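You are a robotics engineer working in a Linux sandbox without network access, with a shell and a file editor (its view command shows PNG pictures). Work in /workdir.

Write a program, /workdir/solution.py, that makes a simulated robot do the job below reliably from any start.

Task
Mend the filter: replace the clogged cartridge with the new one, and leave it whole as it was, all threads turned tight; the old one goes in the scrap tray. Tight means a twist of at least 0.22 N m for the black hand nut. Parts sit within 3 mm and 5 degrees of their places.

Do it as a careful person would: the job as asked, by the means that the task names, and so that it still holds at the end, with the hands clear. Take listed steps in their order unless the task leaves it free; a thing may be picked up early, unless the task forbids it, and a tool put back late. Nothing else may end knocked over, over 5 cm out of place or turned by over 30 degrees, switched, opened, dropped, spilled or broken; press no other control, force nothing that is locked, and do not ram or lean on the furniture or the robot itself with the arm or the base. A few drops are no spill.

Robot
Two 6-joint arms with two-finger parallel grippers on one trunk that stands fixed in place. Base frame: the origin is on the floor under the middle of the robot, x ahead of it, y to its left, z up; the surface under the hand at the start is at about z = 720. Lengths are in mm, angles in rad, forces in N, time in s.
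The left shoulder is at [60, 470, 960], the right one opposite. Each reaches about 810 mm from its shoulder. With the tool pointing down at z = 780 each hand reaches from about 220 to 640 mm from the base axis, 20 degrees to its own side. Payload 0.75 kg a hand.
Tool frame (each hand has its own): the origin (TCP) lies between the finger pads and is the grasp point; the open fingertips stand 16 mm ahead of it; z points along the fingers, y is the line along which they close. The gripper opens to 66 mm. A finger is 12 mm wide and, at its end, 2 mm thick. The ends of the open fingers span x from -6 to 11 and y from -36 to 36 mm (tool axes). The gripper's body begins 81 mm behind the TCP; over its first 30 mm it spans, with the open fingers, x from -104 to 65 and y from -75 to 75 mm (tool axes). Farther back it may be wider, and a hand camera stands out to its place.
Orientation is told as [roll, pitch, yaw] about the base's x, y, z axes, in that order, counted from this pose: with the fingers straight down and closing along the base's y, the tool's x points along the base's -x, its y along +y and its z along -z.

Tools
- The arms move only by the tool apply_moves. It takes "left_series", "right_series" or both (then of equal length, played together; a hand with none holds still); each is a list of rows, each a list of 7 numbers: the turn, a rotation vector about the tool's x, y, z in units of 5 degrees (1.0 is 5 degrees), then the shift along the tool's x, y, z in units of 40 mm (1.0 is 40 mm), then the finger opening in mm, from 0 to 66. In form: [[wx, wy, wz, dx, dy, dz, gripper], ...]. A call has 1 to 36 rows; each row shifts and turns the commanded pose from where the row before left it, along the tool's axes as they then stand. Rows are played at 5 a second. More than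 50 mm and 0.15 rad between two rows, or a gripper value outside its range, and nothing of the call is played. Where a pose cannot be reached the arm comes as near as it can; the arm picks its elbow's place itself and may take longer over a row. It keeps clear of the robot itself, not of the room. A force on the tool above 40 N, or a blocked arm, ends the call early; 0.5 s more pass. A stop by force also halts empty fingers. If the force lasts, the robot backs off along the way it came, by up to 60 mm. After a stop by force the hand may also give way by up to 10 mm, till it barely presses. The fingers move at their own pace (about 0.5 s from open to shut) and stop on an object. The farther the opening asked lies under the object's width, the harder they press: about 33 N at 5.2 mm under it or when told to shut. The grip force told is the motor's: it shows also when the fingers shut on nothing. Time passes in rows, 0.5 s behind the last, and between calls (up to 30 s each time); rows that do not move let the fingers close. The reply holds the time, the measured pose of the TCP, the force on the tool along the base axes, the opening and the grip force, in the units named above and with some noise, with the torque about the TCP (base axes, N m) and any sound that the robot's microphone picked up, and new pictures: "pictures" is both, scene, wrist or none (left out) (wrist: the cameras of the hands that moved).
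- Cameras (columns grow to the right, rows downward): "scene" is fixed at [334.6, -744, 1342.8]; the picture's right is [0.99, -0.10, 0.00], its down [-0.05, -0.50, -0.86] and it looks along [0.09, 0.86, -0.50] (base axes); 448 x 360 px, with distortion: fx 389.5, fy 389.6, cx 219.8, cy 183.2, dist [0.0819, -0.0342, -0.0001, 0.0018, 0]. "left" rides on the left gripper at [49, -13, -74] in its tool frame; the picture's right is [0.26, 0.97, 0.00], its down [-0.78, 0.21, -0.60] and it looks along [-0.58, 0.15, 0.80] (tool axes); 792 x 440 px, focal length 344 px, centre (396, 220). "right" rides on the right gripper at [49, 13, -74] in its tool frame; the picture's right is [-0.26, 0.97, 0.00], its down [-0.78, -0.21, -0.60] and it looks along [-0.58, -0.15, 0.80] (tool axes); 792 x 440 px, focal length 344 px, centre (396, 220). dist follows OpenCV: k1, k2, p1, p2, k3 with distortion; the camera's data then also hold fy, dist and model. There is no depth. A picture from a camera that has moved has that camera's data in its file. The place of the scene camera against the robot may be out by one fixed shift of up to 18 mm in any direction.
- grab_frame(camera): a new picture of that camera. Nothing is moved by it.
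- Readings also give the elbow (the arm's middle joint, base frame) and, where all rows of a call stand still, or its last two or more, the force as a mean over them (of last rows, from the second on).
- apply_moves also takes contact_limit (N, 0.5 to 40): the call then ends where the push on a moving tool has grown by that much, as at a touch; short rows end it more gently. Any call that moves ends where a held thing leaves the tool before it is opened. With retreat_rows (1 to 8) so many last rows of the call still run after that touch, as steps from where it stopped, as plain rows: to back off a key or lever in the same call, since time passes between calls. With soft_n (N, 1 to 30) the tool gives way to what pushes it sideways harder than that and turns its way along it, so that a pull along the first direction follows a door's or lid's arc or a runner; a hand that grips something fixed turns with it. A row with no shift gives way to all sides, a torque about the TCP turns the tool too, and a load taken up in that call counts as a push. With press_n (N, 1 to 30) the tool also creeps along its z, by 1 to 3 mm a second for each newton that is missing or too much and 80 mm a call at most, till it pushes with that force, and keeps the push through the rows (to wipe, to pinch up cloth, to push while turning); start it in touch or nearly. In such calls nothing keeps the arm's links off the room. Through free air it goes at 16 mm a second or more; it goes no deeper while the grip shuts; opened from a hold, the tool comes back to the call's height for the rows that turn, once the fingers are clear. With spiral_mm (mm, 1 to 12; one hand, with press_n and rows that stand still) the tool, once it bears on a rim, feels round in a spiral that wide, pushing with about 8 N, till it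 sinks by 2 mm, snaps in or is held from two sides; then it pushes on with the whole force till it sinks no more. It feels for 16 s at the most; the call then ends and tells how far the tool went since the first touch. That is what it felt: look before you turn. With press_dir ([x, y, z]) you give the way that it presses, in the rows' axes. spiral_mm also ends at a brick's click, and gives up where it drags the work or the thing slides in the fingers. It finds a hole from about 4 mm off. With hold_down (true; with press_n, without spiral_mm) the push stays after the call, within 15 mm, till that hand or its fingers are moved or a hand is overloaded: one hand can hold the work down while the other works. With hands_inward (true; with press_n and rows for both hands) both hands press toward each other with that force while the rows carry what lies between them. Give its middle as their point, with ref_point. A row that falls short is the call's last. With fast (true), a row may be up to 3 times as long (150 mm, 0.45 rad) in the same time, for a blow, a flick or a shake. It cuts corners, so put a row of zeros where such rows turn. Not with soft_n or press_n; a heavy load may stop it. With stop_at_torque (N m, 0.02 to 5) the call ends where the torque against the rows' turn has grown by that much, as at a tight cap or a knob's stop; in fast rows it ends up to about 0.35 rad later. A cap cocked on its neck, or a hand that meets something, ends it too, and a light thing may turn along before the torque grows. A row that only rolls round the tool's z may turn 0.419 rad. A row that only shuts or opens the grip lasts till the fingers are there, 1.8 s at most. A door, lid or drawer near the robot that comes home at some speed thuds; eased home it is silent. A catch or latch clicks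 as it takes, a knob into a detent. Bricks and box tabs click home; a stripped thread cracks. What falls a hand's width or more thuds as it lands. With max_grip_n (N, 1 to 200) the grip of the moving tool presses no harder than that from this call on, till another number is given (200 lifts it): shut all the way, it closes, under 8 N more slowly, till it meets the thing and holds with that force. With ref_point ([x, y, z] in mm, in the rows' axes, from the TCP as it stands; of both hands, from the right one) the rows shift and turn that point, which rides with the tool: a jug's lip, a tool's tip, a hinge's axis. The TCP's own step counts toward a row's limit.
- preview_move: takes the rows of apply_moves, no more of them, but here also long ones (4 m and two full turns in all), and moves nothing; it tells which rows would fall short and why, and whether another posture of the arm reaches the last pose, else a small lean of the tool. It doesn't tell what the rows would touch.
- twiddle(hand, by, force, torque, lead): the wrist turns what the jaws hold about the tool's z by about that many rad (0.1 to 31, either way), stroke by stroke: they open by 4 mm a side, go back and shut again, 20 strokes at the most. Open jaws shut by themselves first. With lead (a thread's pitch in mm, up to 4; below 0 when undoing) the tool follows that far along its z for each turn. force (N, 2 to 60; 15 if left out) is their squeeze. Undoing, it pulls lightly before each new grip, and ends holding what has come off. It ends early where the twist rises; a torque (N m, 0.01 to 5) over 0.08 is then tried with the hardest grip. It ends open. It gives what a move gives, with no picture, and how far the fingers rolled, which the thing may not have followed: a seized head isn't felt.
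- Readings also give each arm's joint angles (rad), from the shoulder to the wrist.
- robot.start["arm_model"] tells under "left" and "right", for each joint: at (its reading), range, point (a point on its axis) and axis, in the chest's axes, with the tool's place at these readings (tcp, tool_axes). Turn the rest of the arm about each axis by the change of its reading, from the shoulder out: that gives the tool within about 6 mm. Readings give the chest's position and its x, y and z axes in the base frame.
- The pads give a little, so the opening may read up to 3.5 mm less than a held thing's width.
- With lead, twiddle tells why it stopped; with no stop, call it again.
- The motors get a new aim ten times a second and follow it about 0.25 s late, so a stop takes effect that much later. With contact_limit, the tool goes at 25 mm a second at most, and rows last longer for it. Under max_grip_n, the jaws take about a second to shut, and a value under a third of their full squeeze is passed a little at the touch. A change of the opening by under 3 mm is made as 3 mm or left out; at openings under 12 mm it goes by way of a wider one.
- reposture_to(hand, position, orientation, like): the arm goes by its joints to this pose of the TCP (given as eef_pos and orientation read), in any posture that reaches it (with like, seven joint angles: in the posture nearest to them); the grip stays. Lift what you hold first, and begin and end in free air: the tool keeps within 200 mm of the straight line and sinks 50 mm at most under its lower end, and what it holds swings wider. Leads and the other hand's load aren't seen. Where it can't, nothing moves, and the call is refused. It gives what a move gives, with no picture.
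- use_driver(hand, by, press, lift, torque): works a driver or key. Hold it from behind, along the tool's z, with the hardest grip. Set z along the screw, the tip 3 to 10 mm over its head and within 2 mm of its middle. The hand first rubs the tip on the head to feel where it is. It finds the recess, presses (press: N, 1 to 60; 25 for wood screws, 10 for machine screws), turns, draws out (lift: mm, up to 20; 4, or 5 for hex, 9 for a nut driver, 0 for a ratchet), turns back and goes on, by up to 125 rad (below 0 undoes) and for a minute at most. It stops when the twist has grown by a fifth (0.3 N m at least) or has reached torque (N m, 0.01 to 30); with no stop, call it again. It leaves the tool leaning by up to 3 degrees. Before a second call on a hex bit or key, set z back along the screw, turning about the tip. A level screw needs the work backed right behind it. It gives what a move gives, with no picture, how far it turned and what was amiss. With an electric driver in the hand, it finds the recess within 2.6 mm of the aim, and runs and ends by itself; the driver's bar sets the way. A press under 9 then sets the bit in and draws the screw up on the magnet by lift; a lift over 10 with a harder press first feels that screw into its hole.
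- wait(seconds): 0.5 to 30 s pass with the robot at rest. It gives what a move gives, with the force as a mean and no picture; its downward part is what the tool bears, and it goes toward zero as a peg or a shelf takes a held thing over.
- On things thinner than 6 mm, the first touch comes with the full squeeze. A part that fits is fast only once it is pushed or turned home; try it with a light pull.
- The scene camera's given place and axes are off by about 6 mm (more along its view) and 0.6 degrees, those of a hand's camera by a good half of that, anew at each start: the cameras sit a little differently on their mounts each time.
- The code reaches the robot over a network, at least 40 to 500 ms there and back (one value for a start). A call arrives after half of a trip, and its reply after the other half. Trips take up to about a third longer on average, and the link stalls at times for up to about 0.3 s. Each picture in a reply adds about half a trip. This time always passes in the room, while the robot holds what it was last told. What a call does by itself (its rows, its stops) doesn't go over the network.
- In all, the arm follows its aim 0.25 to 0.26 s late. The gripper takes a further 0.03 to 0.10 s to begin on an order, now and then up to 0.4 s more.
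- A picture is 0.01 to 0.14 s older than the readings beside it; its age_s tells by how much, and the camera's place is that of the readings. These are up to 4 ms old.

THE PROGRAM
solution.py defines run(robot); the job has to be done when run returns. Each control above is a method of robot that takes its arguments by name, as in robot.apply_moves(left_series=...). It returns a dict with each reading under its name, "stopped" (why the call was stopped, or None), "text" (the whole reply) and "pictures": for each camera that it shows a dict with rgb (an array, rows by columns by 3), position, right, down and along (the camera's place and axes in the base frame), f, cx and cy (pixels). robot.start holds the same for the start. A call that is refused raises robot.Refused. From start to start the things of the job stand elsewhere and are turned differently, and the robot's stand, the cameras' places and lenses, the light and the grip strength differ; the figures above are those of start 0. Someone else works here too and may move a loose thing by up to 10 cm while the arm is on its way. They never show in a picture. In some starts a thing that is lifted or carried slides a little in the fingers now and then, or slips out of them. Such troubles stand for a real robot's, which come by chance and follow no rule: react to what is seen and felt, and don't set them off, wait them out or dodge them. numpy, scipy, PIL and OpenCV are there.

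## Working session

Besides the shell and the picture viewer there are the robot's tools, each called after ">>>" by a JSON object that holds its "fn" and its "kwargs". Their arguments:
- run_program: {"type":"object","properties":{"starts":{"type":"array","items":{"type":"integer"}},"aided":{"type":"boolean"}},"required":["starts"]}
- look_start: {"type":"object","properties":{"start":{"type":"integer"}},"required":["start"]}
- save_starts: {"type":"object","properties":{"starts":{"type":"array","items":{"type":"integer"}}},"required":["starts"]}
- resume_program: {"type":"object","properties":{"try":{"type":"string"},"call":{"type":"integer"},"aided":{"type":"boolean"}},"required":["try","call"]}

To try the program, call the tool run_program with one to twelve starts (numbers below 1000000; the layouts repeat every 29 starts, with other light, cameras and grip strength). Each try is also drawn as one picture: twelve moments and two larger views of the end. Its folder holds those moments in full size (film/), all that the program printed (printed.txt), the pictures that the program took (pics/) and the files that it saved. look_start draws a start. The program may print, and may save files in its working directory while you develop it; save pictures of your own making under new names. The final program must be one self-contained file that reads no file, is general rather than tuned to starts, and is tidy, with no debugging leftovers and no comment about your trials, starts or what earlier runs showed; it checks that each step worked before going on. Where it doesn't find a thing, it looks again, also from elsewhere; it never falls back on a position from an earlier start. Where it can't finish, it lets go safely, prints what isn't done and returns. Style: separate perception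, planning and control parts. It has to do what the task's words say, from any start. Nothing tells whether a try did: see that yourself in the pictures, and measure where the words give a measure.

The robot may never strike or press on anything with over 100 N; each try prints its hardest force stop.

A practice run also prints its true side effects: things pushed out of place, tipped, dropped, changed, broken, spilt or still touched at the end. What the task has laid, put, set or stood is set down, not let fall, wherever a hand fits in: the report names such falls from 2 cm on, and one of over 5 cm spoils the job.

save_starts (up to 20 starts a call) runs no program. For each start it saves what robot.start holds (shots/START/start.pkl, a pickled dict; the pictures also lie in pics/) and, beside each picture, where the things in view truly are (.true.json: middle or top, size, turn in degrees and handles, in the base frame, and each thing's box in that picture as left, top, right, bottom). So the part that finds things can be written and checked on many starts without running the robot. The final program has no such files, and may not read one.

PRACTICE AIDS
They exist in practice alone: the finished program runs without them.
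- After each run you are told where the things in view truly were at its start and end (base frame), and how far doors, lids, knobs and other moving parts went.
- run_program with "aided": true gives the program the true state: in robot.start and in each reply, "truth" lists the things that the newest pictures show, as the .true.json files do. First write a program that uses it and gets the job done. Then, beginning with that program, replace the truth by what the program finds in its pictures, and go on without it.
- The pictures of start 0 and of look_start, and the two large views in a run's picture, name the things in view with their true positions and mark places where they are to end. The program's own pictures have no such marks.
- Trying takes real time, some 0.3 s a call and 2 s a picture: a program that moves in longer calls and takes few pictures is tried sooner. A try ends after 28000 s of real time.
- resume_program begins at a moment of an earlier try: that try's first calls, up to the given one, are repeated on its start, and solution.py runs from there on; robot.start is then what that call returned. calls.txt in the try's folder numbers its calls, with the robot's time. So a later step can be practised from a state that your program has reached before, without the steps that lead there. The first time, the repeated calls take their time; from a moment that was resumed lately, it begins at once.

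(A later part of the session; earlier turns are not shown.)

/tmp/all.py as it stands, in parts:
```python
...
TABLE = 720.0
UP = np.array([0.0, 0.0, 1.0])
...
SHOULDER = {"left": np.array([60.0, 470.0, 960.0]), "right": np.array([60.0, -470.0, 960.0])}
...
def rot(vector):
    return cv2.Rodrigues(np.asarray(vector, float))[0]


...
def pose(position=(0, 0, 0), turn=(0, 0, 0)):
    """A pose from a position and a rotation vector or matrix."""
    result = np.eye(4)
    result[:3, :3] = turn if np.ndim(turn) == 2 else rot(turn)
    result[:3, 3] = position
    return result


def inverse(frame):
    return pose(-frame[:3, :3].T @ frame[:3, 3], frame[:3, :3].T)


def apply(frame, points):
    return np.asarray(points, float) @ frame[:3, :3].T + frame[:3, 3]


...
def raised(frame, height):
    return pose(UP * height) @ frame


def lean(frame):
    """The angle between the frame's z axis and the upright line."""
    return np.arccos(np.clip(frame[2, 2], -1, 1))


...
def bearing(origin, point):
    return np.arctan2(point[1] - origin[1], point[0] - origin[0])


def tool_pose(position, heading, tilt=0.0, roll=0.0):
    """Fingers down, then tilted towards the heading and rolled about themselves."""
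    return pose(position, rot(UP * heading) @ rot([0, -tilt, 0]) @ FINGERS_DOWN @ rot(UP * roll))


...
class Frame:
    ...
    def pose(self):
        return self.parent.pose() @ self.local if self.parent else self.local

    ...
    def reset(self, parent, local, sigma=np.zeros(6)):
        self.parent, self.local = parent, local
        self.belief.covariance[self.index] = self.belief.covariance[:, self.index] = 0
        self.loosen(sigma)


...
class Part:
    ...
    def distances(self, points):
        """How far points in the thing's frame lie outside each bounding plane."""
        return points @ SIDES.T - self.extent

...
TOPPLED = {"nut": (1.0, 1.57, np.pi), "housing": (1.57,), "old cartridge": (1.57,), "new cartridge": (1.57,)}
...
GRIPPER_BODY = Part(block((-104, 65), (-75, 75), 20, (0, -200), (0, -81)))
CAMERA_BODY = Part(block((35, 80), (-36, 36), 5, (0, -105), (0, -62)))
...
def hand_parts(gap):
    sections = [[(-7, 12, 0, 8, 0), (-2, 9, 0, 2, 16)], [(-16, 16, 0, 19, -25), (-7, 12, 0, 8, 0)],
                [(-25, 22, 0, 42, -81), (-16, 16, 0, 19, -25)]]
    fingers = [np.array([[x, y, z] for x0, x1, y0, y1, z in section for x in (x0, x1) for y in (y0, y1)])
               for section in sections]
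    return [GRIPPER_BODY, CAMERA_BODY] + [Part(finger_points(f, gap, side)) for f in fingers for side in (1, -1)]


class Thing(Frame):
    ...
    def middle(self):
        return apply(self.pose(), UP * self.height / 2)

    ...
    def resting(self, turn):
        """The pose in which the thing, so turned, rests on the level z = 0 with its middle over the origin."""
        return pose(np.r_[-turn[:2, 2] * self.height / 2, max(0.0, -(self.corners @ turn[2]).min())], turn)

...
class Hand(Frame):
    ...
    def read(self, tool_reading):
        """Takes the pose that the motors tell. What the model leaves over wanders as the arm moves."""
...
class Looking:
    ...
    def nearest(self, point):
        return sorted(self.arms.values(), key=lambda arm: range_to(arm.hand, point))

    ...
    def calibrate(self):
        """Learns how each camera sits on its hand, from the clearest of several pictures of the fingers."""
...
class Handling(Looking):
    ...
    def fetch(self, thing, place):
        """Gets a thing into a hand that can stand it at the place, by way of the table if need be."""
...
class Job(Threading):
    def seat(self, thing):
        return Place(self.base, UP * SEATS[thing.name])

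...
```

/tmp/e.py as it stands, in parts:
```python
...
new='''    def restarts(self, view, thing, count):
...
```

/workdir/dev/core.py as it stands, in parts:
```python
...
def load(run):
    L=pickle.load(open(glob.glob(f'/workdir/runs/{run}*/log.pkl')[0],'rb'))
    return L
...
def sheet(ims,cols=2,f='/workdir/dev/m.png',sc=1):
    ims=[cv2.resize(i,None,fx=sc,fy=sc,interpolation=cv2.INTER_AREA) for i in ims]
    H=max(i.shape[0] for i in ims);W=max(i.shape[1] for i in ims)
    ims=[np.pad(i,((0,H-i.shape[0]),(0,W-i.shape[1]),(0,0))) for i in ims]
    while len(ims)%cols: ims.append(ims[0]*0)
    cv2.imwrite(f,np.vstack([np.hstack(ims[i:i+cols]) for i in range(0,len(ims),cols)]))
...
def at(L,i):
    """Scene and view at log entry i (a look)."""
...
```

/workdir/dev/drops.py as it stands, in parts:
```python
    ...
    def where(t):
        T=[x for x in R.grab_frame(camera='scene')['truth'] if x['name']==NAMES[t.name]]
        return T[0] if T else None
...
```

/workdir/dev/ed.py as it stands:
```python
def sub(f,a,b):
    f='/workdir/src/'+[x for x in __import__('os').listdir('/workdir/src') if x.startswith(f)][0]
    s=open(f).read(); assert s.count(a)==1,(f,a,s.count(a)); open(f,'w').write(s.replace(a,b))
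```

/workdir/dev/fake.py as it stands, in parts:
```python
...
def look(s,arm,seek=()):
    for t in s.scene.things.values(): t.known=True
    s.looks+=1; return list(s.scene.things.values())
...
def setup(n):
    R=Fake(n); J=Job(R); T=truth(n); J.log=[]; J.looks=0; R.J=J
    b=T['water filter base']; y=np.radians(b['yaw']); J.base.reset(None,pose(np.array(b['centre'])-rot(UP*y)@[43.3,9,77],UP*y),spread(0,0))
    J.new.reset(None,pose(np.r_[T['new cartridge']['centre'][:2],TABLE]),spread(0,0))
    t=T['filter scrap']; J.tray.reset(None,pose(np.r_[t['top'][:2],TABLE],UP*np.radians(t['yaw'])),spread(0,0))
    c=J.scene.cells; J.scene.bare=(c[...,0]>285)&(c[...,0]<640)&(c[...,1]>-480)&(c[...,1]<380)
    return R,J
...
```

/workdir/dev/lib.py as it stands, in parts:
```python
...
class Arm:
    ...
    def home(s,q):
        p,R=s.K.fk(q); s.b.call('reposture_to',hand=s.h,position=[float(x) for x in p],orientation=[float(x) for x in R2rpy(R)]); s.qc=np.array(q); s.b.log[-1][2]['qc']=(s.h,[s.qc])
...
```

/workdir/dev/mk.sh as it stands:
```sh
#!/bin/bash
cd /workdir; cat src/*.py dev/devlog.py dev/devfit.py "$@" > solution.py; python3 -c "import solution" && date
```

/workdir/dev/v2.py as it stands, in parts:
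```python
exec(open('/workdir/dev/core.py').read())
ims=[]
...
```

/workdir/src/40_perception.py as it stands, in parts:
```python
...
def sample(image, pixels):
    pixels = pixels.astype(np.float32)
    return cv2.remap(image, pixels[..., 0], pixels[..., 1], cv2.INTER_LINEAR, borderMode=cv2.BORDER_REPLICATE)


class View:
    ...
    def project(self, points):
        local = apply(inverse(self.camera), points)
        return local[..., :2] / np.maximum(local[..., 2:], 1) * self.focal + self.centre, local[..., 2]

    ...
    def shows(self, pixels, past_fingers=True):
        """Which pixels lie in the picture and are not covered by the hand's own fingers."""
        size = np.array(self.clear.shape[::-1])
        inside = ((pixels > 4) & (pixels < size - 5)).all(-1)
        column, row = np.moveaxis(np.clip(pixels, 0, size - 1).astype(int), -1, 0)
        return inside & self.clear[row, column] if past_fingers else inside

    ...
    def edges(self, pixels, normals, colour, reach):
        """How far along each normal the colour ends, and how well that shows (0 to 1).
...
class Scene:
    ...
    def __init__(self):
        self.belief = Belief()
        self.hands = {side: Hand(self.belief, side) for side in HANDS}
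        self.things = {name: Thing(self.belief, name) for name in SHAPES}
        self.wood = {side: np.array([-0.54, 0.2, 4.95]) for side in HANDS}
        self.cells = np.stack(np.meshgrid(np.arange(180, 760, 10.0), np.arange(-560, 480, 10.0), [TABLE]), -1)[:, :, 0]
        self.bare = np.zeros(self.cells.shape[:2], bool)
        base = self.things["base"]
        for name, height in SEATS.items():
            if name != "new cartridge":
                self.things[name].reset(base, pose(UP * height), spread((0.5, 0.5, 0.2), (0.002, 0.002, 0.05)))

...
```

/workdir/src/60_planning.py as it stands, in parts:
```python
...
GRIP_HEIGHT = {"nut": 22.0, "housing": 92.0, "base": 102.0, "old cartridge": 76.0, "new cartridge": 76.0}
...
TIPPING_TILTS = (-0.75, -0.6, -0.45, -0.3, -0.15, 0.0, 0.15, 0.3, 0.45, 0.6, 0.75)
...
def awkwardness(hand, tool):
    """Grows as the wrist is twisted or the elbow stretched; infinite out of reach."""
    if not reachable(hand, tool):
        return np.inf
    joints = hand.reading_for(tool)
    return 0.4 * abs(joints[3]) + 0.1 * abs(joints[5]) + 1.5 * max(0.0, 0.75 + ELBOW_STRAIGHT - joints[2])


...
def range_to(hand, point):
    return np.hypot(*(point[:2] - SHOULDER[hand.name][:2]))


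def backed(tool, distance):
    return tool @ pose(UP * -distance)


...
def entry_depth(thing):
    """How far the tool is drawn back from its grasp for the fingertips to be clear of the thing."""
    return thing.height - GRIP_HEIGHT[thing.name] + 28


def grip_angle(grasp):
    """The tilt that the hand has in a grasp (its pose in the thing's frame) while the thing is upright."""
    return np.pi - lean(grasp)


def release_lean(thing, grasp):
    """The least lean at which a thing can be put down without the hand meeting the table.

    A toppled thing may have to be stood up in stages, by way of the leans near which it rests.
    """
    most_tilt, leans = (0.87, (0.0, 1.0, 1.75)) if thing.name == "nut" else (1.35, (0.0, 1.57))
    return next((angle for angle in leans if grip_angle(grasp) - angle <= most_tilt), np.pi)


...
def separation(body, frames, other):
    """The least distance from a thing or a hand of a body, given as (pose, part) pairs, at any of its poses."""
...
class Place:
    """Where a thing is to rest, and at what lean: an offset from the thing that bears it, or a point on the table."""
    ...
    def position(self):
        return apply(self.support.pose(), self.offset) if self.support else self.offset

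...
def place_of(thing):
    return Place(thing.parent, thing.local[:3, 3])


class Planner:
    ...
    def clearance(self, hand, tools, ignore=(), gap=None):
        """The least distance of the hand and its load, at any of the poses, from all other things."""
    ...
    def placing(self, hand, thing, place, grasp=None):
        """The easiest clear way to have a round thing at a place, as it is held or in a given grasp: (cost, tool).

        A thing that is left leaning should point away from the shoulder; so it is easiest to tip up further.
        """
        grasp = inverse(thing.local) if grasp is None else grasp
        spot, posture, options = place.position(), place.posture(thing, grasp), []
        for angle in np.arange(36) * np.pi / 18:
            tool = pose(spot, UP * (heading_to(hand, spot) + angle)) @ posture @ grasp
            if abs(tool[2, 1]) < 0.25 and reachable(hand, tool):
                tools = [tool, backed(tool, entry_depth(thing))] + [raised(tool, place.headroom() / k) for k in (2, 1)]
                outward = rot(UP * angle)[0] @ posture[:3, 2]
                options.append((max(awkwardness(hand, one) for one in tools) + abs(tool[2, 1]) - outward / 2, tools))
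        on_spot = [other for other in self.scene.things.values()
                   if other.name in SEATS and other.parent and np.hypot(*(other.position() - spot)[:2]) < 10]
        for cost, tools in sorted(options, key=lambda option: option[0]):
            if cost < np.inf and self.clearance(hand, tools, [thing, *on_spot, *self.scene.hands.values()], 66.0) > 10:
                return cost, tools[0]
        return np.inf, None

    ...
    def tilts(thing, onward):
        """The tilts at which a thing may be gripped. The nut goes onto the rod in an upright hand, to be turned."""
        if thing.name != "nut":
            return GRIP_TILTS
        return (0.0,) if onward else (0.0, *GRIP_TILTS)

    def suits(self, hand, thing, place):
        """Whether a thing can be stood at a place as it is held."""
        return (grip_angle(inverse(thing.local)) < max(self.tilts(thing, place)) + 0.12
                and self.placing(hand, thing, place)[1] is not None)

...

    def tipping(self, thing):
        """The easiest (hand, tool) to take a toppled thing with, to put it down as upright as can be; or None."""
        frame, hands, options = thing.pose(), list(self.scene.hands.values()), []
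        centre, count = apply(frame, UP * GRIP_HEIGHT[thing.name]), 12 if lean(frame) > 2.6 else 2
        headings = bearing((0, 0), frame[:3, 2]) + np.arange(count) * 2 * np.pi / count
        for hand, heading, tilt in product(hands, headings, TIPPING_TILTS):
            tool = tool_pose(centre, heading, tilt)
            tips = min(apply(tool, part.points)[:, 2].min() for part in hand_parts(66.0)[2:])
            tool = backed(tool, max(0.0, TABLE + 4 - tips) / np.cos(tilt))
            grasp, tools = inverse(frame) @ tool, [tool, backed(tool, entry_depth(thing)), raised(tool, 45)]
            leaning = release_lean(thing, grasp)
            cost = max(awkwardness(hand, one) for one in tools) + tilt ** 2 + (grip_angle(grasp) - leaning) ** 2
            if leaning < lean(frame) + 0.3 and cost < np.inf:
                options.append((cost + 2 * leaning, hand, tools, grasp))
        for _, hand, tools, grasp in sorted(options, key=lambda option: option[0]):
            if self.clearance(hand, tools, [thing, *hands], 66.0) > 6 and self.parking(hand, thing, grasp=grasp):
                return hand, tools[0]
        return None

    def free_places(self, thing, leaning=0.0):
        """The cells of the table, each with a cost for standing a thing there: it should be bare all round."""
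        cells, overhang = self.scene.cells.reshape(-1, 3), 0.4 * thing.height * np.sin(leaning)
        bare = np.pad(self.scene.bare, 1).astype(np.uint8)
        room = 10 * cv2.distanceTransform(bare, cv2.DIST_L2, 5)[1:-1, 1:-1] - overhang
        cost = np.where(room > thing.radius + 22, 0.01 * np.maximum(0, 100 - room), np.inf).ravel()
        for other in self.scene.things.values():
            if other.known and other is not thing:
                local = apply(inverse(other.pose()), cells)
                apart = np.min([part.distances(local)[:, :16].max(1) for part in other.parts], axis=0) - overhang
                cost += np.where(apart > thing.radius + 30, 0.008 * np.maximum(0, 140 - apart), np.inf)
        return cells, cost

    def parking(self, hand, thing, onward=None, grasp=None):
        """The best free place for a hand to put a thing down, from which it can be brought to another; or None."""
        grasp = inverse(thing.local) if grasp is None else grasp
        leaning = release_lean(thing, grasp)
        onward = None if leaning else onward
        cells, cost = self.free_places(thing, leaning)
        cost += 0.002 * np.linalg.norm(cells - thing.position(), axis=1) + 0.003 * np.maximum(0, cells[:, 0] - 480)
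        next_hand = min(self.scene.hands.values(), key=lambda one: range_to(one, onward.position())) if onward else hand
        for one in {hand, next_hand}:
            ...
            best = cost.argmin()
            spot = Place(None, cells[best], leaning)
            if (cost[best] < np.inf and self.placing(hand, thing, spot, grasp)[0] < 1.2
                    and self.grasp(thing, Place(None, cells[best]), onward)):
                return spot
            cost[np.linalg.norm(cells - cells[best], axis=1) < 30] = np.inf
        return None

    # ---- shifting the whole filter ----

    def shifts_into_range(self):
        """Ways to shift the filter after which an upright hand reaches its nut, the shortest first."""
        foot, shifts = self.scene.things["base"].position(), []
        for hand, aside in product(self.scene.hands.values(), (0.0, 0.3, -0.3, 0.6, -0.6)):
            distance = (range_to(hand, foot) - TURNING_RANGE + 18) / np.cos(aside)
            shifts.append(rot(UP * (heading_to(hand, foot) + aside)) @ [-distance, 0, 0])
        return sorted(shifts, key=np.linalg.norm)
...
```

```bash
cd /workdir; export OMP_NUM_THREADS=1; grep -n "^#27[0-9]\|^#28[0-9]" runs/040_start2001/trace.txt | cut -c1-220; python3 dev/y9.py 040_start2001 274 276
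```

```text
124:#274 r base 93 0.91 0.5 | hous 167 0.91 0.6
125:#276 r base NO 35 0.23 0.7 | base NO 33 0.32 1.3 | hous NO 153 0.00 0.0 | hous NO 153 0.00 0.0 | hous NO 48 0.12 0.2 | hous NO 65 0.10 0.1 | hous NO 62 0.08 0.4
127:#276 t491 > recover 
128:#283 r base 34 0.89 0.4 | nut 42 1.00 0.3 | hous 44 0.34 1.6 | hous 49 0.33 1.2 | hous 63 0.46 1.7 | hous NO 42 0.20 1.7 | hous 24 0.41 0.5 | hous 33 0.33 1.6 | hous NO 30 0.24 1.2
129:#283 t501 > take housing 
130:#283 t501 > approach right housing 
131:#286 r base 165 0.89 0.6 | hous 168 0.87 0.7
132:#288 r base 114 0.93 1.0 | hous 220 0.82 0.9
274 2  0.1s
276 7 hous NO 48 0.12 0.2 | hous NO 65 0.10 0.1 | hous NO 62 0.08 0.4 | hous NO 153 0.00 0.0 0.7s
```

View /workdir/dev/m.png

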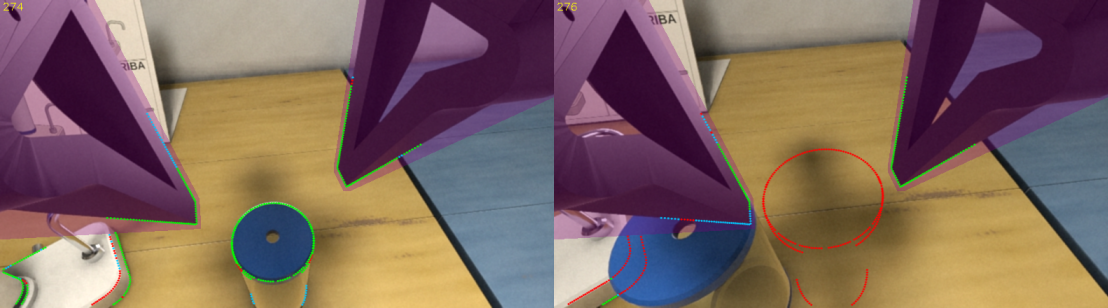

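```bash
cd /workdir; export OMP_NUM_THREADS=1; python3 - <<'E'
exec(open('/workdir/dev/ed.py').read())
s=open('/workdir/src/60_planning.py').read()
a=s.index('    def tipping(self, thing):'); b=s.index('    # ---- shifting the whole filter')
s=s[:a]+'''    def tipping(self, thing):
        """The easiest (hand, tool) to take a toppled thing with, to put it down as upright as can be; or None."""
        hands, options = list(self.scene.hands.values()), []
        for (effort, tool), hand in product(toppled_grasps(thing), hands):
            grasp, tools = inverse(thing.pose()) @ tool, [tool, backed(tool, entry_depth(thing)), raised(tool, 45)]
            leaning = release_lean(thing, grasp)
            cost = effort + max(awkwardness(hand, one) for one in tools) + (grip_angle(grasp) - leaning) ** 2
            if leaning < lean(thing.pose()) + 0.3 and cost < np.inf:
                options.append((cost + 2 * leaning, hand, tools, grasp))
        for margin, (_, hand, tools, grasp) in product((6, 1), sorted(options, key=lambda option: option[0])):
            if self.clearance(hand, tools, [thing, *hands], 66.0) > margin and self.parking(hand, thing, grasp=grasp):
                return hand, tools[0]
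        return None

    def free_places(self, thing):
        """The cells of the table, each with a cost for standing a thing there: it should be bare all round."""
        cells, bare = self.scene.cells.reshape(-1, 3), np.pad(self.scene.bare, 1).astype(np.uint8)
        room = 10 * cv2.distanceTransform(bare, cv2.DIST_L2, 5)[1:-1, 1:-1]
        cost = np.where(room > thing.radius + 22, 0.01 * np.maximum(0, 100 - room), np.inf).ravel()
        for other in self.scene.things.values():
            if other.known and other is not thing:
                local = apply(inverse(other.pose()), cells)
                apart = np.min([part.distances(local)[:, :16].max(1) for part in other.parts], axis=0)
                cost += np.where(apart > thing.radius + 30, 0.008 * np.maximum(0, 140 - apart), np.inf)
        return cells, cost

    def parking(self, hand, thing, onward=None, grasp=None):
        """The best free place for a hand to put a thing down, from which it can be brought to another; or None."""
        grasp = inverse(thing.local) if grasp is None else grasp
        leaning = release_lean(thing, grasp)
        onward = None if leaning else onward
        cells, crowding = self.free_places(thing)
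        cost = crowding + 0.002 * np.linalg.norm(cells - thing.position(), axis=1)
        cost += 0.003 * np.maximum(0, cells[:, 0] - 480)
        next_hand = min(self.scene.hands.values(), key=lambda one: range_to(one, onward.position())) if onward else hand
        for one in {hand, next_hand}:
            ranges = np.linalg.norm(cells[:, :2] - SHOULDER[one.name][:2], axis=1)
            cost += 0.006 * np.maximum(0, np.abs(ranges - 420) - 70)
        for _ in range(30):
            best = cost.argmin()
            spot = Place(None, cells[best], leaning)
            effort, tool = self.placing(hand, thing, spot, grasp) if cost[best] < np.inf else (np.inf, None)
            if effort < 1.2:
                ends = apply(tool @ inverse(grasp), np.outer([thing.radius, thing.height - thing.radius], UP))
                under = [np.linalg.norm(cells - end, axis=1).argmin() for end in ends]
                if crowding[under].max() < np.inf and self.grasp(thing, Place(None, cells[best]), onward):
                    return spot
            cost[np.linalg.norm(cells - cells[best], axis=1) < 30] = np.inf
        return None

'''+s[b:]
open('/workdir/src/60_planning.py','w').write(s)
sub('60','''    most_tilt, leans = (0.87, (0.0, 1.0, 1.75)) if thing.name == "nut" else (1.35, (0.0, 1.57))
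    return next((angle for angle in leans if grip_angle(grasp) - angle <= most_tilt), np.pi)
''','''    if thing.name == "nut":
        return next((angle for angle in (0.0, 1.0, 1.75) if grip_angle(grasp) - angle <= 0.87), np.pi)
    return 0.0 if grip_angle(grasp) <= 1.35 and grasp[2, 3] > GRIP_HEIGHT[thing.name] - 15 else 1.57


def toppled_grasps(thing):
    """The (effort, tool) in which the fingers can close on a toppled thing. A tube offers its whole length."""
    frame, heights, rolls = thing.pose(), [GRIP_HEIGHT[thing.name]], [0.0]
    if thing.name != "nut":
        heights, rolls = heights + [thing.height / 2, 20.0], [0.0, 0.3, -0.3, 0.6, -0.6]
    count = 12 if lean(frame) > 2.6 else 2
    headings = bearing((0, 0), frame[:3, 2]) + np.arange(count) * 2 * np.pi / count
    fingers = np.vstack([part.points for part in hand_parts(66.0)[2:]])
    for height, roll, heading, tilt in product(heights, rolls, headings, TIPPING_TILTS):
        tool = pose(apply(frame, UP * height), frame[:3, 2] * roll) @ tool_pose((0, 0, 0), heading, tilt)
        back = max(0.0, TABLE + 4 - apply(tool, fingers)[:, 2].min()) / -tool[2, 2]
        tool = backed(tool, back)
        if (back < 10 or not roll) and separation([(pose(), GRIPPER_BODY), (pose(), CAMERA_BODY)], [tool], thing) > 5:
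            yield tilt ** 2 + 2 * roll ** 2 + 0.003 * abs(height - thing.height / 2), tool
''')
sub('60','''        return (grip_angle(inverse(thing.local)) < max(self.tilts(thing, place)) + 0.12
                and''','''        grasp = inverse(thing.local)
        return (grip_angle(grasp) < max(self.tilts(thing, place)) + 0.12 and not release_lean(thing, grasp)
                and''')
sub('40','np.arange(-560, 480, 10.0)','np.arange(-600, 600, 10.0)')
E
cat > dev/v3.py <<'E'
# bare maps and parking spots of logged runs
exec(open('/workdir/dev/core.py').read())
ims=[]
for run in sys.argv[1:]:
    L=load(run); looks=[i for i,l in enumerate(L) if [n for n in l[2].get('notes',[]) if 'state' in n]]
    bare=0; bare2=0
    for i in looks:
        S,v=at(L,i); h=S.things['housing']
        if h.parent is None and h.known: break
        if not S.things['base'].known: continue
        px=v.project(S.cells)[0]; sh=v.shows(px); bare=bare|(sh&(sample(v.maps['wood'],px)>.7))
        r,g,b=np.moveaxis(np.log(sample(v.image,px)+6),2,0)
        bare2=bare2|(sh&(g>5.3)&(b-g<v.wood[0]+.36)&(np.abs(r-g-.1)<.15))
    im=np.dstack([bare*120,(bare|bare2)*120,(bare|bare2)*120]).astype(np.uint8)[::-1,::-1]; im=cv2.resize(im,None,fx=3,fy=3,interpolation=0)
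    for t in S.things.values():
        p=t.position(); cv2.circle(im,(int((595-p[1])*.3),int((755-p[0])*.3)),int(min(t.radius,50)*.3),(255,0,0) if t is h else (0,0,255),1)
    cv2.putText(im,run[-4:],(3,170),0,.5,(255,255,255),1); ims.append(im); print(run,h.position().round(),round(min(range_to(x,h.position()) for x in S.hands.values())))
sheet(ims,cols=3)
E
dev/mk.sh dev/full.py; python3 dev/v3.py $(cd runs; ls -d 040* 035*)
```

```text
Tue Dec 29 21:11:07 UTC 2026
035_start1026 [414. 379. 720.] 365
035_start1028 [261. -29. 720.] 484
035_start1029 [ 412. -470.  720.] 352
035_start1031 [404. 369. 720.] 359
035_start1032 [ 523. -269.  720.] 504
035_start1033 [353. 380. 720.] 306
035_start1034 [ 483. -448.  720.] 424
035_start1035 [482. 321. 720.] 447
035_start1036 [354. 379. 720.] 308
035_start1038 [313. 368. 720.] 273
035_start1039 [304. 379. 720.] 260
035_start1042 [ 412. -469.  720.] 352
040_start2000 [405. 369. 720.] 360
040_start2001 [ 483. -399.  720.] 429
040_start2002 [ 414. -439.  720.] 355
040_start2003 [412. 380. 720.] 363
040_start2004 [ 581. -151.  720.] 611
040_start2005 [375. 379. 720.] 328
040_start2006 [404. 390. 720.] 353
040_start2007 [281.  28. 720.] 494
040_start2008 [373. 379. 720.] 326
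040_start2009 [ 553. -469.  720.] 493
040_start2010 [ 512. -469.  720.] 452
040_start2011 [532. 380. 720.] 481
```

View /workdir/dev/m.png

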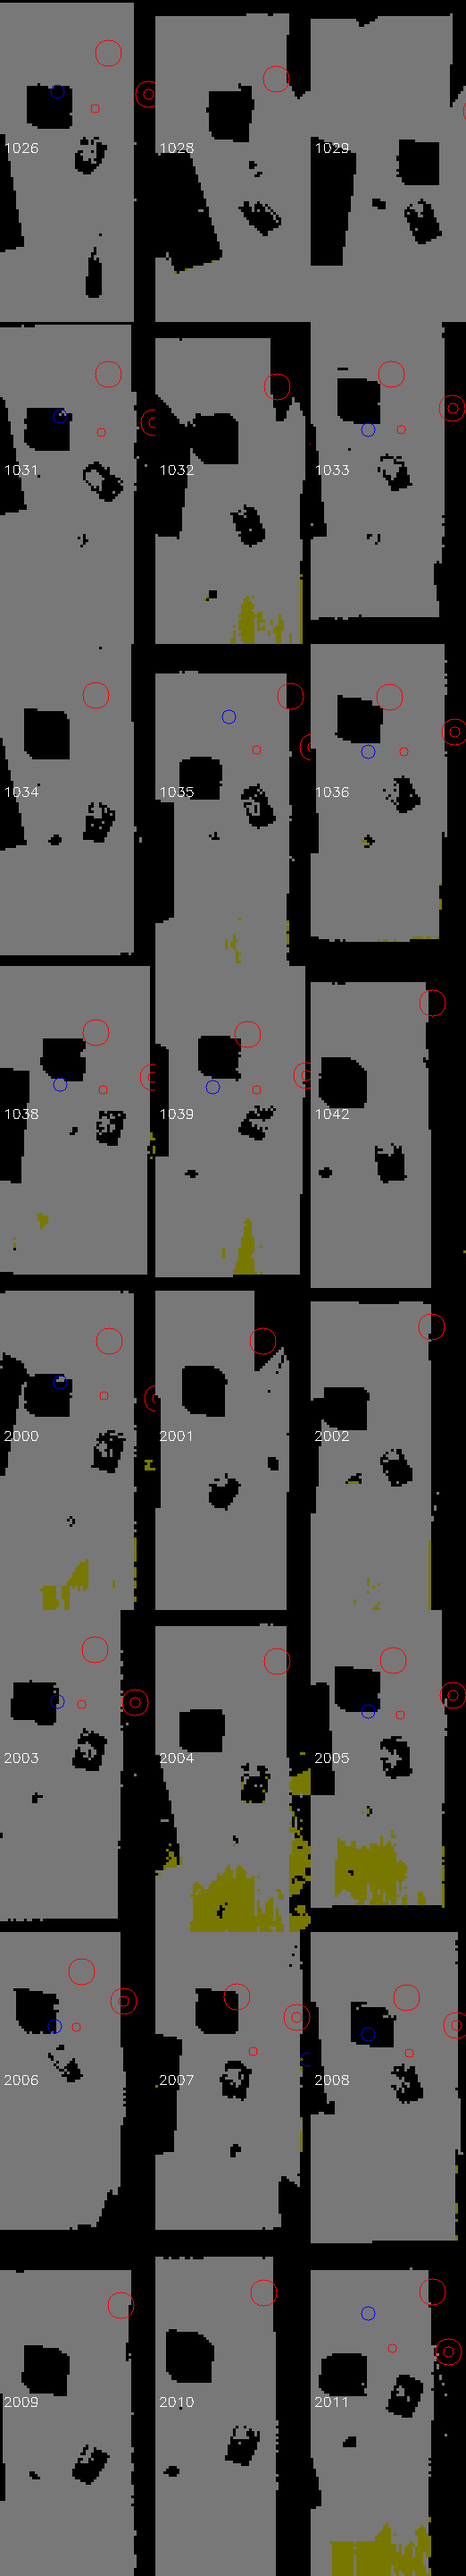

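```bash
cd /workdir; export OMP_NUM_THREADS=1; cat > dev/v4.py <<'E'
exec(open('/workdir/dev/core.py').read())
ims=[]
for run in sys.argv[1:]:
    L=load(run); looks=[i for i,l in enumerate(L) if [n for n in l[2].get('notes',[]) if 'state' in n]]
    best=(-1,)
    for i in looks[:40]:
        S,v=at(L,i); c=S.cells[:4].reshape(-1,3); n=v.shows(v.project(c)[0]).sum()
        if n>best[0]: best=(n,S,v,i)
    n,S,v,i=best; im=np.clip(v.image[...,::-1],0,255).astype(np.uint8).copy()
    for x,col in ((180,(0,0,255)),(250,(0,255,0)),(320,(255,0,0))):
        for p in v.project(np.array([[x,y,720.] for y in range(-600,600,20)]))[0]: cv2.circle(im,tuple(np.int32(np.clip(p,-99,2000))),2,col,-1)
    cv2.putText(im,run[-4:],(3,20),0,.7,(0,255,255),2); ims.append(im)
sheet(ims,cols=3,sc=.55)
E
python3 dev/v4.py 035_start1028 035_start1029 035_start1031 035_start1038 035_start1039 040_start2007 040_start2004 040_start2005 035_start1042
```

```text
(no output)
```

View /workdir/dev/m.png

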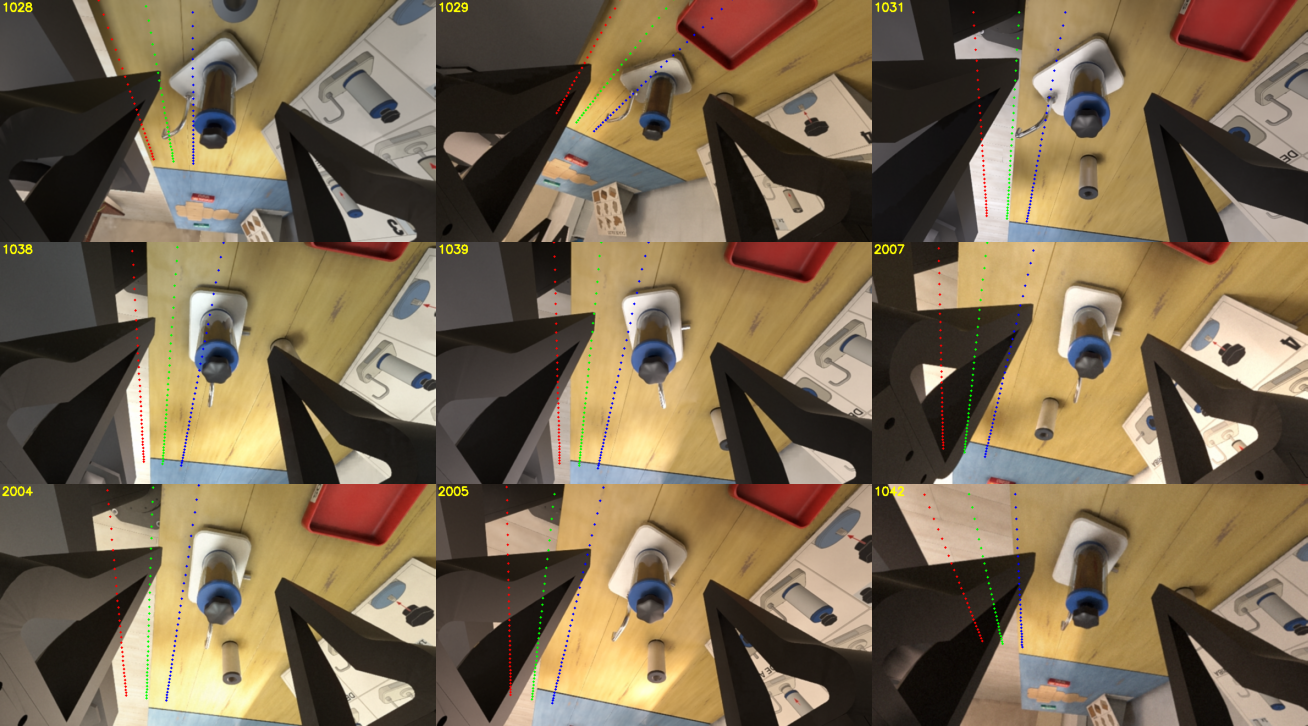

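```bash
cd /workdir; export OMP_NUM_THREADS=1; python3 - <<'E'
exec(open('/workdir/dev/ed.py').read())
sub('60','''        """The cells of the table, each with a cost for standing a thing there: it should be bare all round."""
        cells, bare = self.scene.cells.reshape(-1, 3), np.pad(self.scene.bare, 1).astype(np.uint8)
        room = 10 * cv2.distanceTransform(bare, cv2.DIST_L2, 5)[1:-1, 1:-1]
        cost = np.where(room > thing.radius + 22, 0.01 * np.maximum(0, 100 - room), np.inf).ravel()
''','''        """The cells of the table, each with a cost for standing a thing there: bare all round, far from the edges."""
        cells, bare = self.scene.cells.reshape(-1, 3), np.pad(self.scene.bare, 1).astype(np.uint8)
        top = cv2.fillConvexPoly(bare.copy(), cv2.convexHull(cv2.findNonZero(bare)), 1)
        room, edge = (10 * cv2.distanceTransform(area, cv2.DIST_L2, 5)[1:-1, 1:-1].ravel() for area in (bare, top))
        cost = np.where(room > thing.radius + 22, 0.01 * np.maximum(0, 100 - room), np.inf)
        cost += 0.006 * np.maximum(0, 170 - edge)
''')
E
dev/mk.sh dev/full.py
cat > dev/v5.py <<'E'
# cache: true-ish scenes (base, tray, new, bare) from logged runs
exec(open('/workdir/dev/core.py').read())
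out={}
for run in sys.argv[1:]:
    L=load(run); looks=[i for i,l in enumerate(L) if [n for n in l[2].get('notes',[]) if 'state' in n]]; bare=0
    for i in looks:
        S,v=at(L,i)
        if isinstance(S.things['nut'].parent,Hand): break
        if not S.things['base'].known: continue
        px=v.project(S.cells)[0]; bare=bare|(v.shows(px)&(sample(v.maps['wood'],px)>.7))
    out[run[-4:]]=dict(bare=bare,**{k:S.things[k].pose() for k in ('base','tray','new cartridge')})
pickle.dump(out,open('/workdir/dev/scenes.pkl','wb'))
E
python3 dev/v5.py $(cd runs; ls -d 040* 035*)
cat > dev/fake3.py <<'E'
# toppled parts near where they would fall, in logged scenes: fake3.py SEED N [name]
exec(open('/workdir/dev/fake.py').read().split("if __name__")[0])
SC=pickle.load(open('/workdir/dev/scenes.pkl','rb')); seed=int(sys.argv[1]); bad=0
def build(key):
    R,J=setup(0); s=SC[key]; J.scene.bare=s['bare']
    for t in (J.base,J.tray,J.new): t.reset(None,s[t.name])
    J.calibrate(); J.look(None); J.first_turn=J.base.pose()[:3,:3]
    for t,src in ((J.nut,0),(J.housing,0)):
        hand,tool=J.planner.grasp(t,place_of(t)) if t is J.housing else (J.nearest(t.position())[0].hand,None)
        g=inverse(t.pose())@tool if tool is not None else tool_pose(UP*22,0)
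        spot=J.planner.parking(hand,t,J.seat(t),g) or J.planner.parking(hand,t,None,g); t.reset(None,pose(spot.offset))
    return R,J
if __name__=='__main__':
  for k in (range(int(sys.argv[2])) if ',' not in sys.argv[2] else map(int,sys.argv[2].strip(',').split(','))):
    rng=np.random.default_rng(seed*1000+k); key=rng.choice(list(SC)); R,J=build(key)
    t=[J.housing,J.new,J.nut,J.housing,J.old][k%5]; ang=rng.choice(TOPPLED[t.name]); home=t.position()
    if t is not J.old: J.old.reset(J.tray,pose(UP*4))
    if t in (J.housing,J.nut): J.new.reset(J.base,pose(UP*34))
    if t is J.nut: J.housing.reset(J.base,pose(UP*26))
    if t is J.old or rng.random()<.3: home=home+(( J.tray if t is J.old else J.base).position()-home)*rng.uniform(0,1)
    hull=cv2.convexHull(cv2.findNonZero(J.scene.bare.astype(np.uint8)))
    while True:
        c=np.r_[home[:2]+rng.normal(0,60,2),TABLE]; t.reset(None,pose(c)@t.resting(rot(UP*rng.uniform(0,6.28))@rot([0,ang,0])))
        if cv2.pointPolygonTest(hull,((c[1]+600)/10,(c[0]-180)/10),True)>2 and c[0]<660 and min(separation([(pose(),p) for p in t.parts],[t.pose()],o) for o in J.scene.things.values() if o is not t)>0: break
    t0=time.time(); p=t.middle(); h=np.degrees(bearing((0,0),t.pose()[:3,2])); sep=min(separation([(pose(),p) for p in t.parts],[t.pose()],o) for o in J.scene.things.values() if o is not t)
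    try: J.fetch(t,J.seat(t) if t is not J.old else Place(J.tray,UP*4)); r='ok'
    except Trouble as e: r='FAIL %s'%e; bad+=1
    if r!='ok' or len(J.log)>5 or time.time()-t0>15: print(k,key,t.name[:3],'%.1f'%ang,p[:2].round(),'h%d'%h,'sep %d'%sep,r,' '.join(J.log),'cpu %.0f'%(time.time()-t0),flush=True)
  print('bad',bad)
E
(timeout 550 python3 dev/fake3.py 1 60 > /tmp/f1.txt 2>&1 &  timeout 550 python3 dev/fake3.py 2 60 > /tmp/f2.txt 2>&1; wait); cat /tmp/f1.txt /tmp/f2.txt | cut -c1-260
```

```text
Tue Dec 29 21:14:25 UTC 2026
Still running in the background as job /tmp/bash_jobs.1000/cf2033dc6716 (pid 9789).
```

```bash
cat /tmp/bash_jobs.1000/cf2033dc6716/stdout /tmp/bash_jobs.1000/cf2033dc6716/stderr | cut -c1-260 | tail -50
```

```text
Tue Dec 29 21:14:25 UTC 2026
4 2005 old 1.6 [457. -92.] h-100 sep 6 FAIL the right hand has no free way  cpu 1
```

```bash
cd /workdir; export OMP_NUM_THREADS=1; python3 - <<'E'
s=open('/workdir/dev/fake3.py').read()
s=s.replace("    while True:\n        c=np.r_[home[:2]+rng.normal(0,60,2),TABLE]","    for q in range(300):\n        c=np.r_[home[:2]+rng.normal(0,60+q,2),TABLE]")
s=s.replace("    t0=time.time(); p=t.middle()","    if q==299: print(k,key,t.name,'no sample',home,[(o.name,o.position().round()) for o in J.scene.things.values()]); continue\n    t0=time.time(); p=t.middle()")
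open('/workdir/dev/fake3.py','w').write(s)
E
ALL=1 DUMP=100 python3 dev/fake3.py 1 5,6,7,8,9 2>&1 | cut -c1-420
```

```text
5 1039 hou 1.6 [ 617. -217.] h-94 sep 153 ok hou r0.75 cpu 0
6 2000 new 1.6 [ 550. -169.] h-72 sep 88 ok new r0.60 cpu 0
7 1028 nut 1.0 [ 418. -371.] h-148 sep 88 ok nut r0.15 ->(420,-419,l0.0,t0.85) nut r0.00 cpu 5
8 1036 hou 1.6 [601. -59.] h-13 sep 77 ok hou r0.54 ->(404,-243,l1.6,t0.45) hou r0.30 ->(419,-190,l0.0,t1.27) hou r0.60 cpu 2
9 2005 old 1.6 [ 448. -124.] h123 sep 24 FAIL the place for the old cartridge cannot be reached old r0.30 ->(324,-235,l1.6,t0.00) old r0.00 ->(324,-235,l1.6,t0.00) old r0.00 ->(324,-235,l1.6,t0.00) old r0.00 ->(324,-235,l1.6,t0.00) old r0.00 ->(324,-235,l1.6,t0.00) old r0.00 ->(324,-235,l1.6,t0.00) cpu 3
bad 1
```

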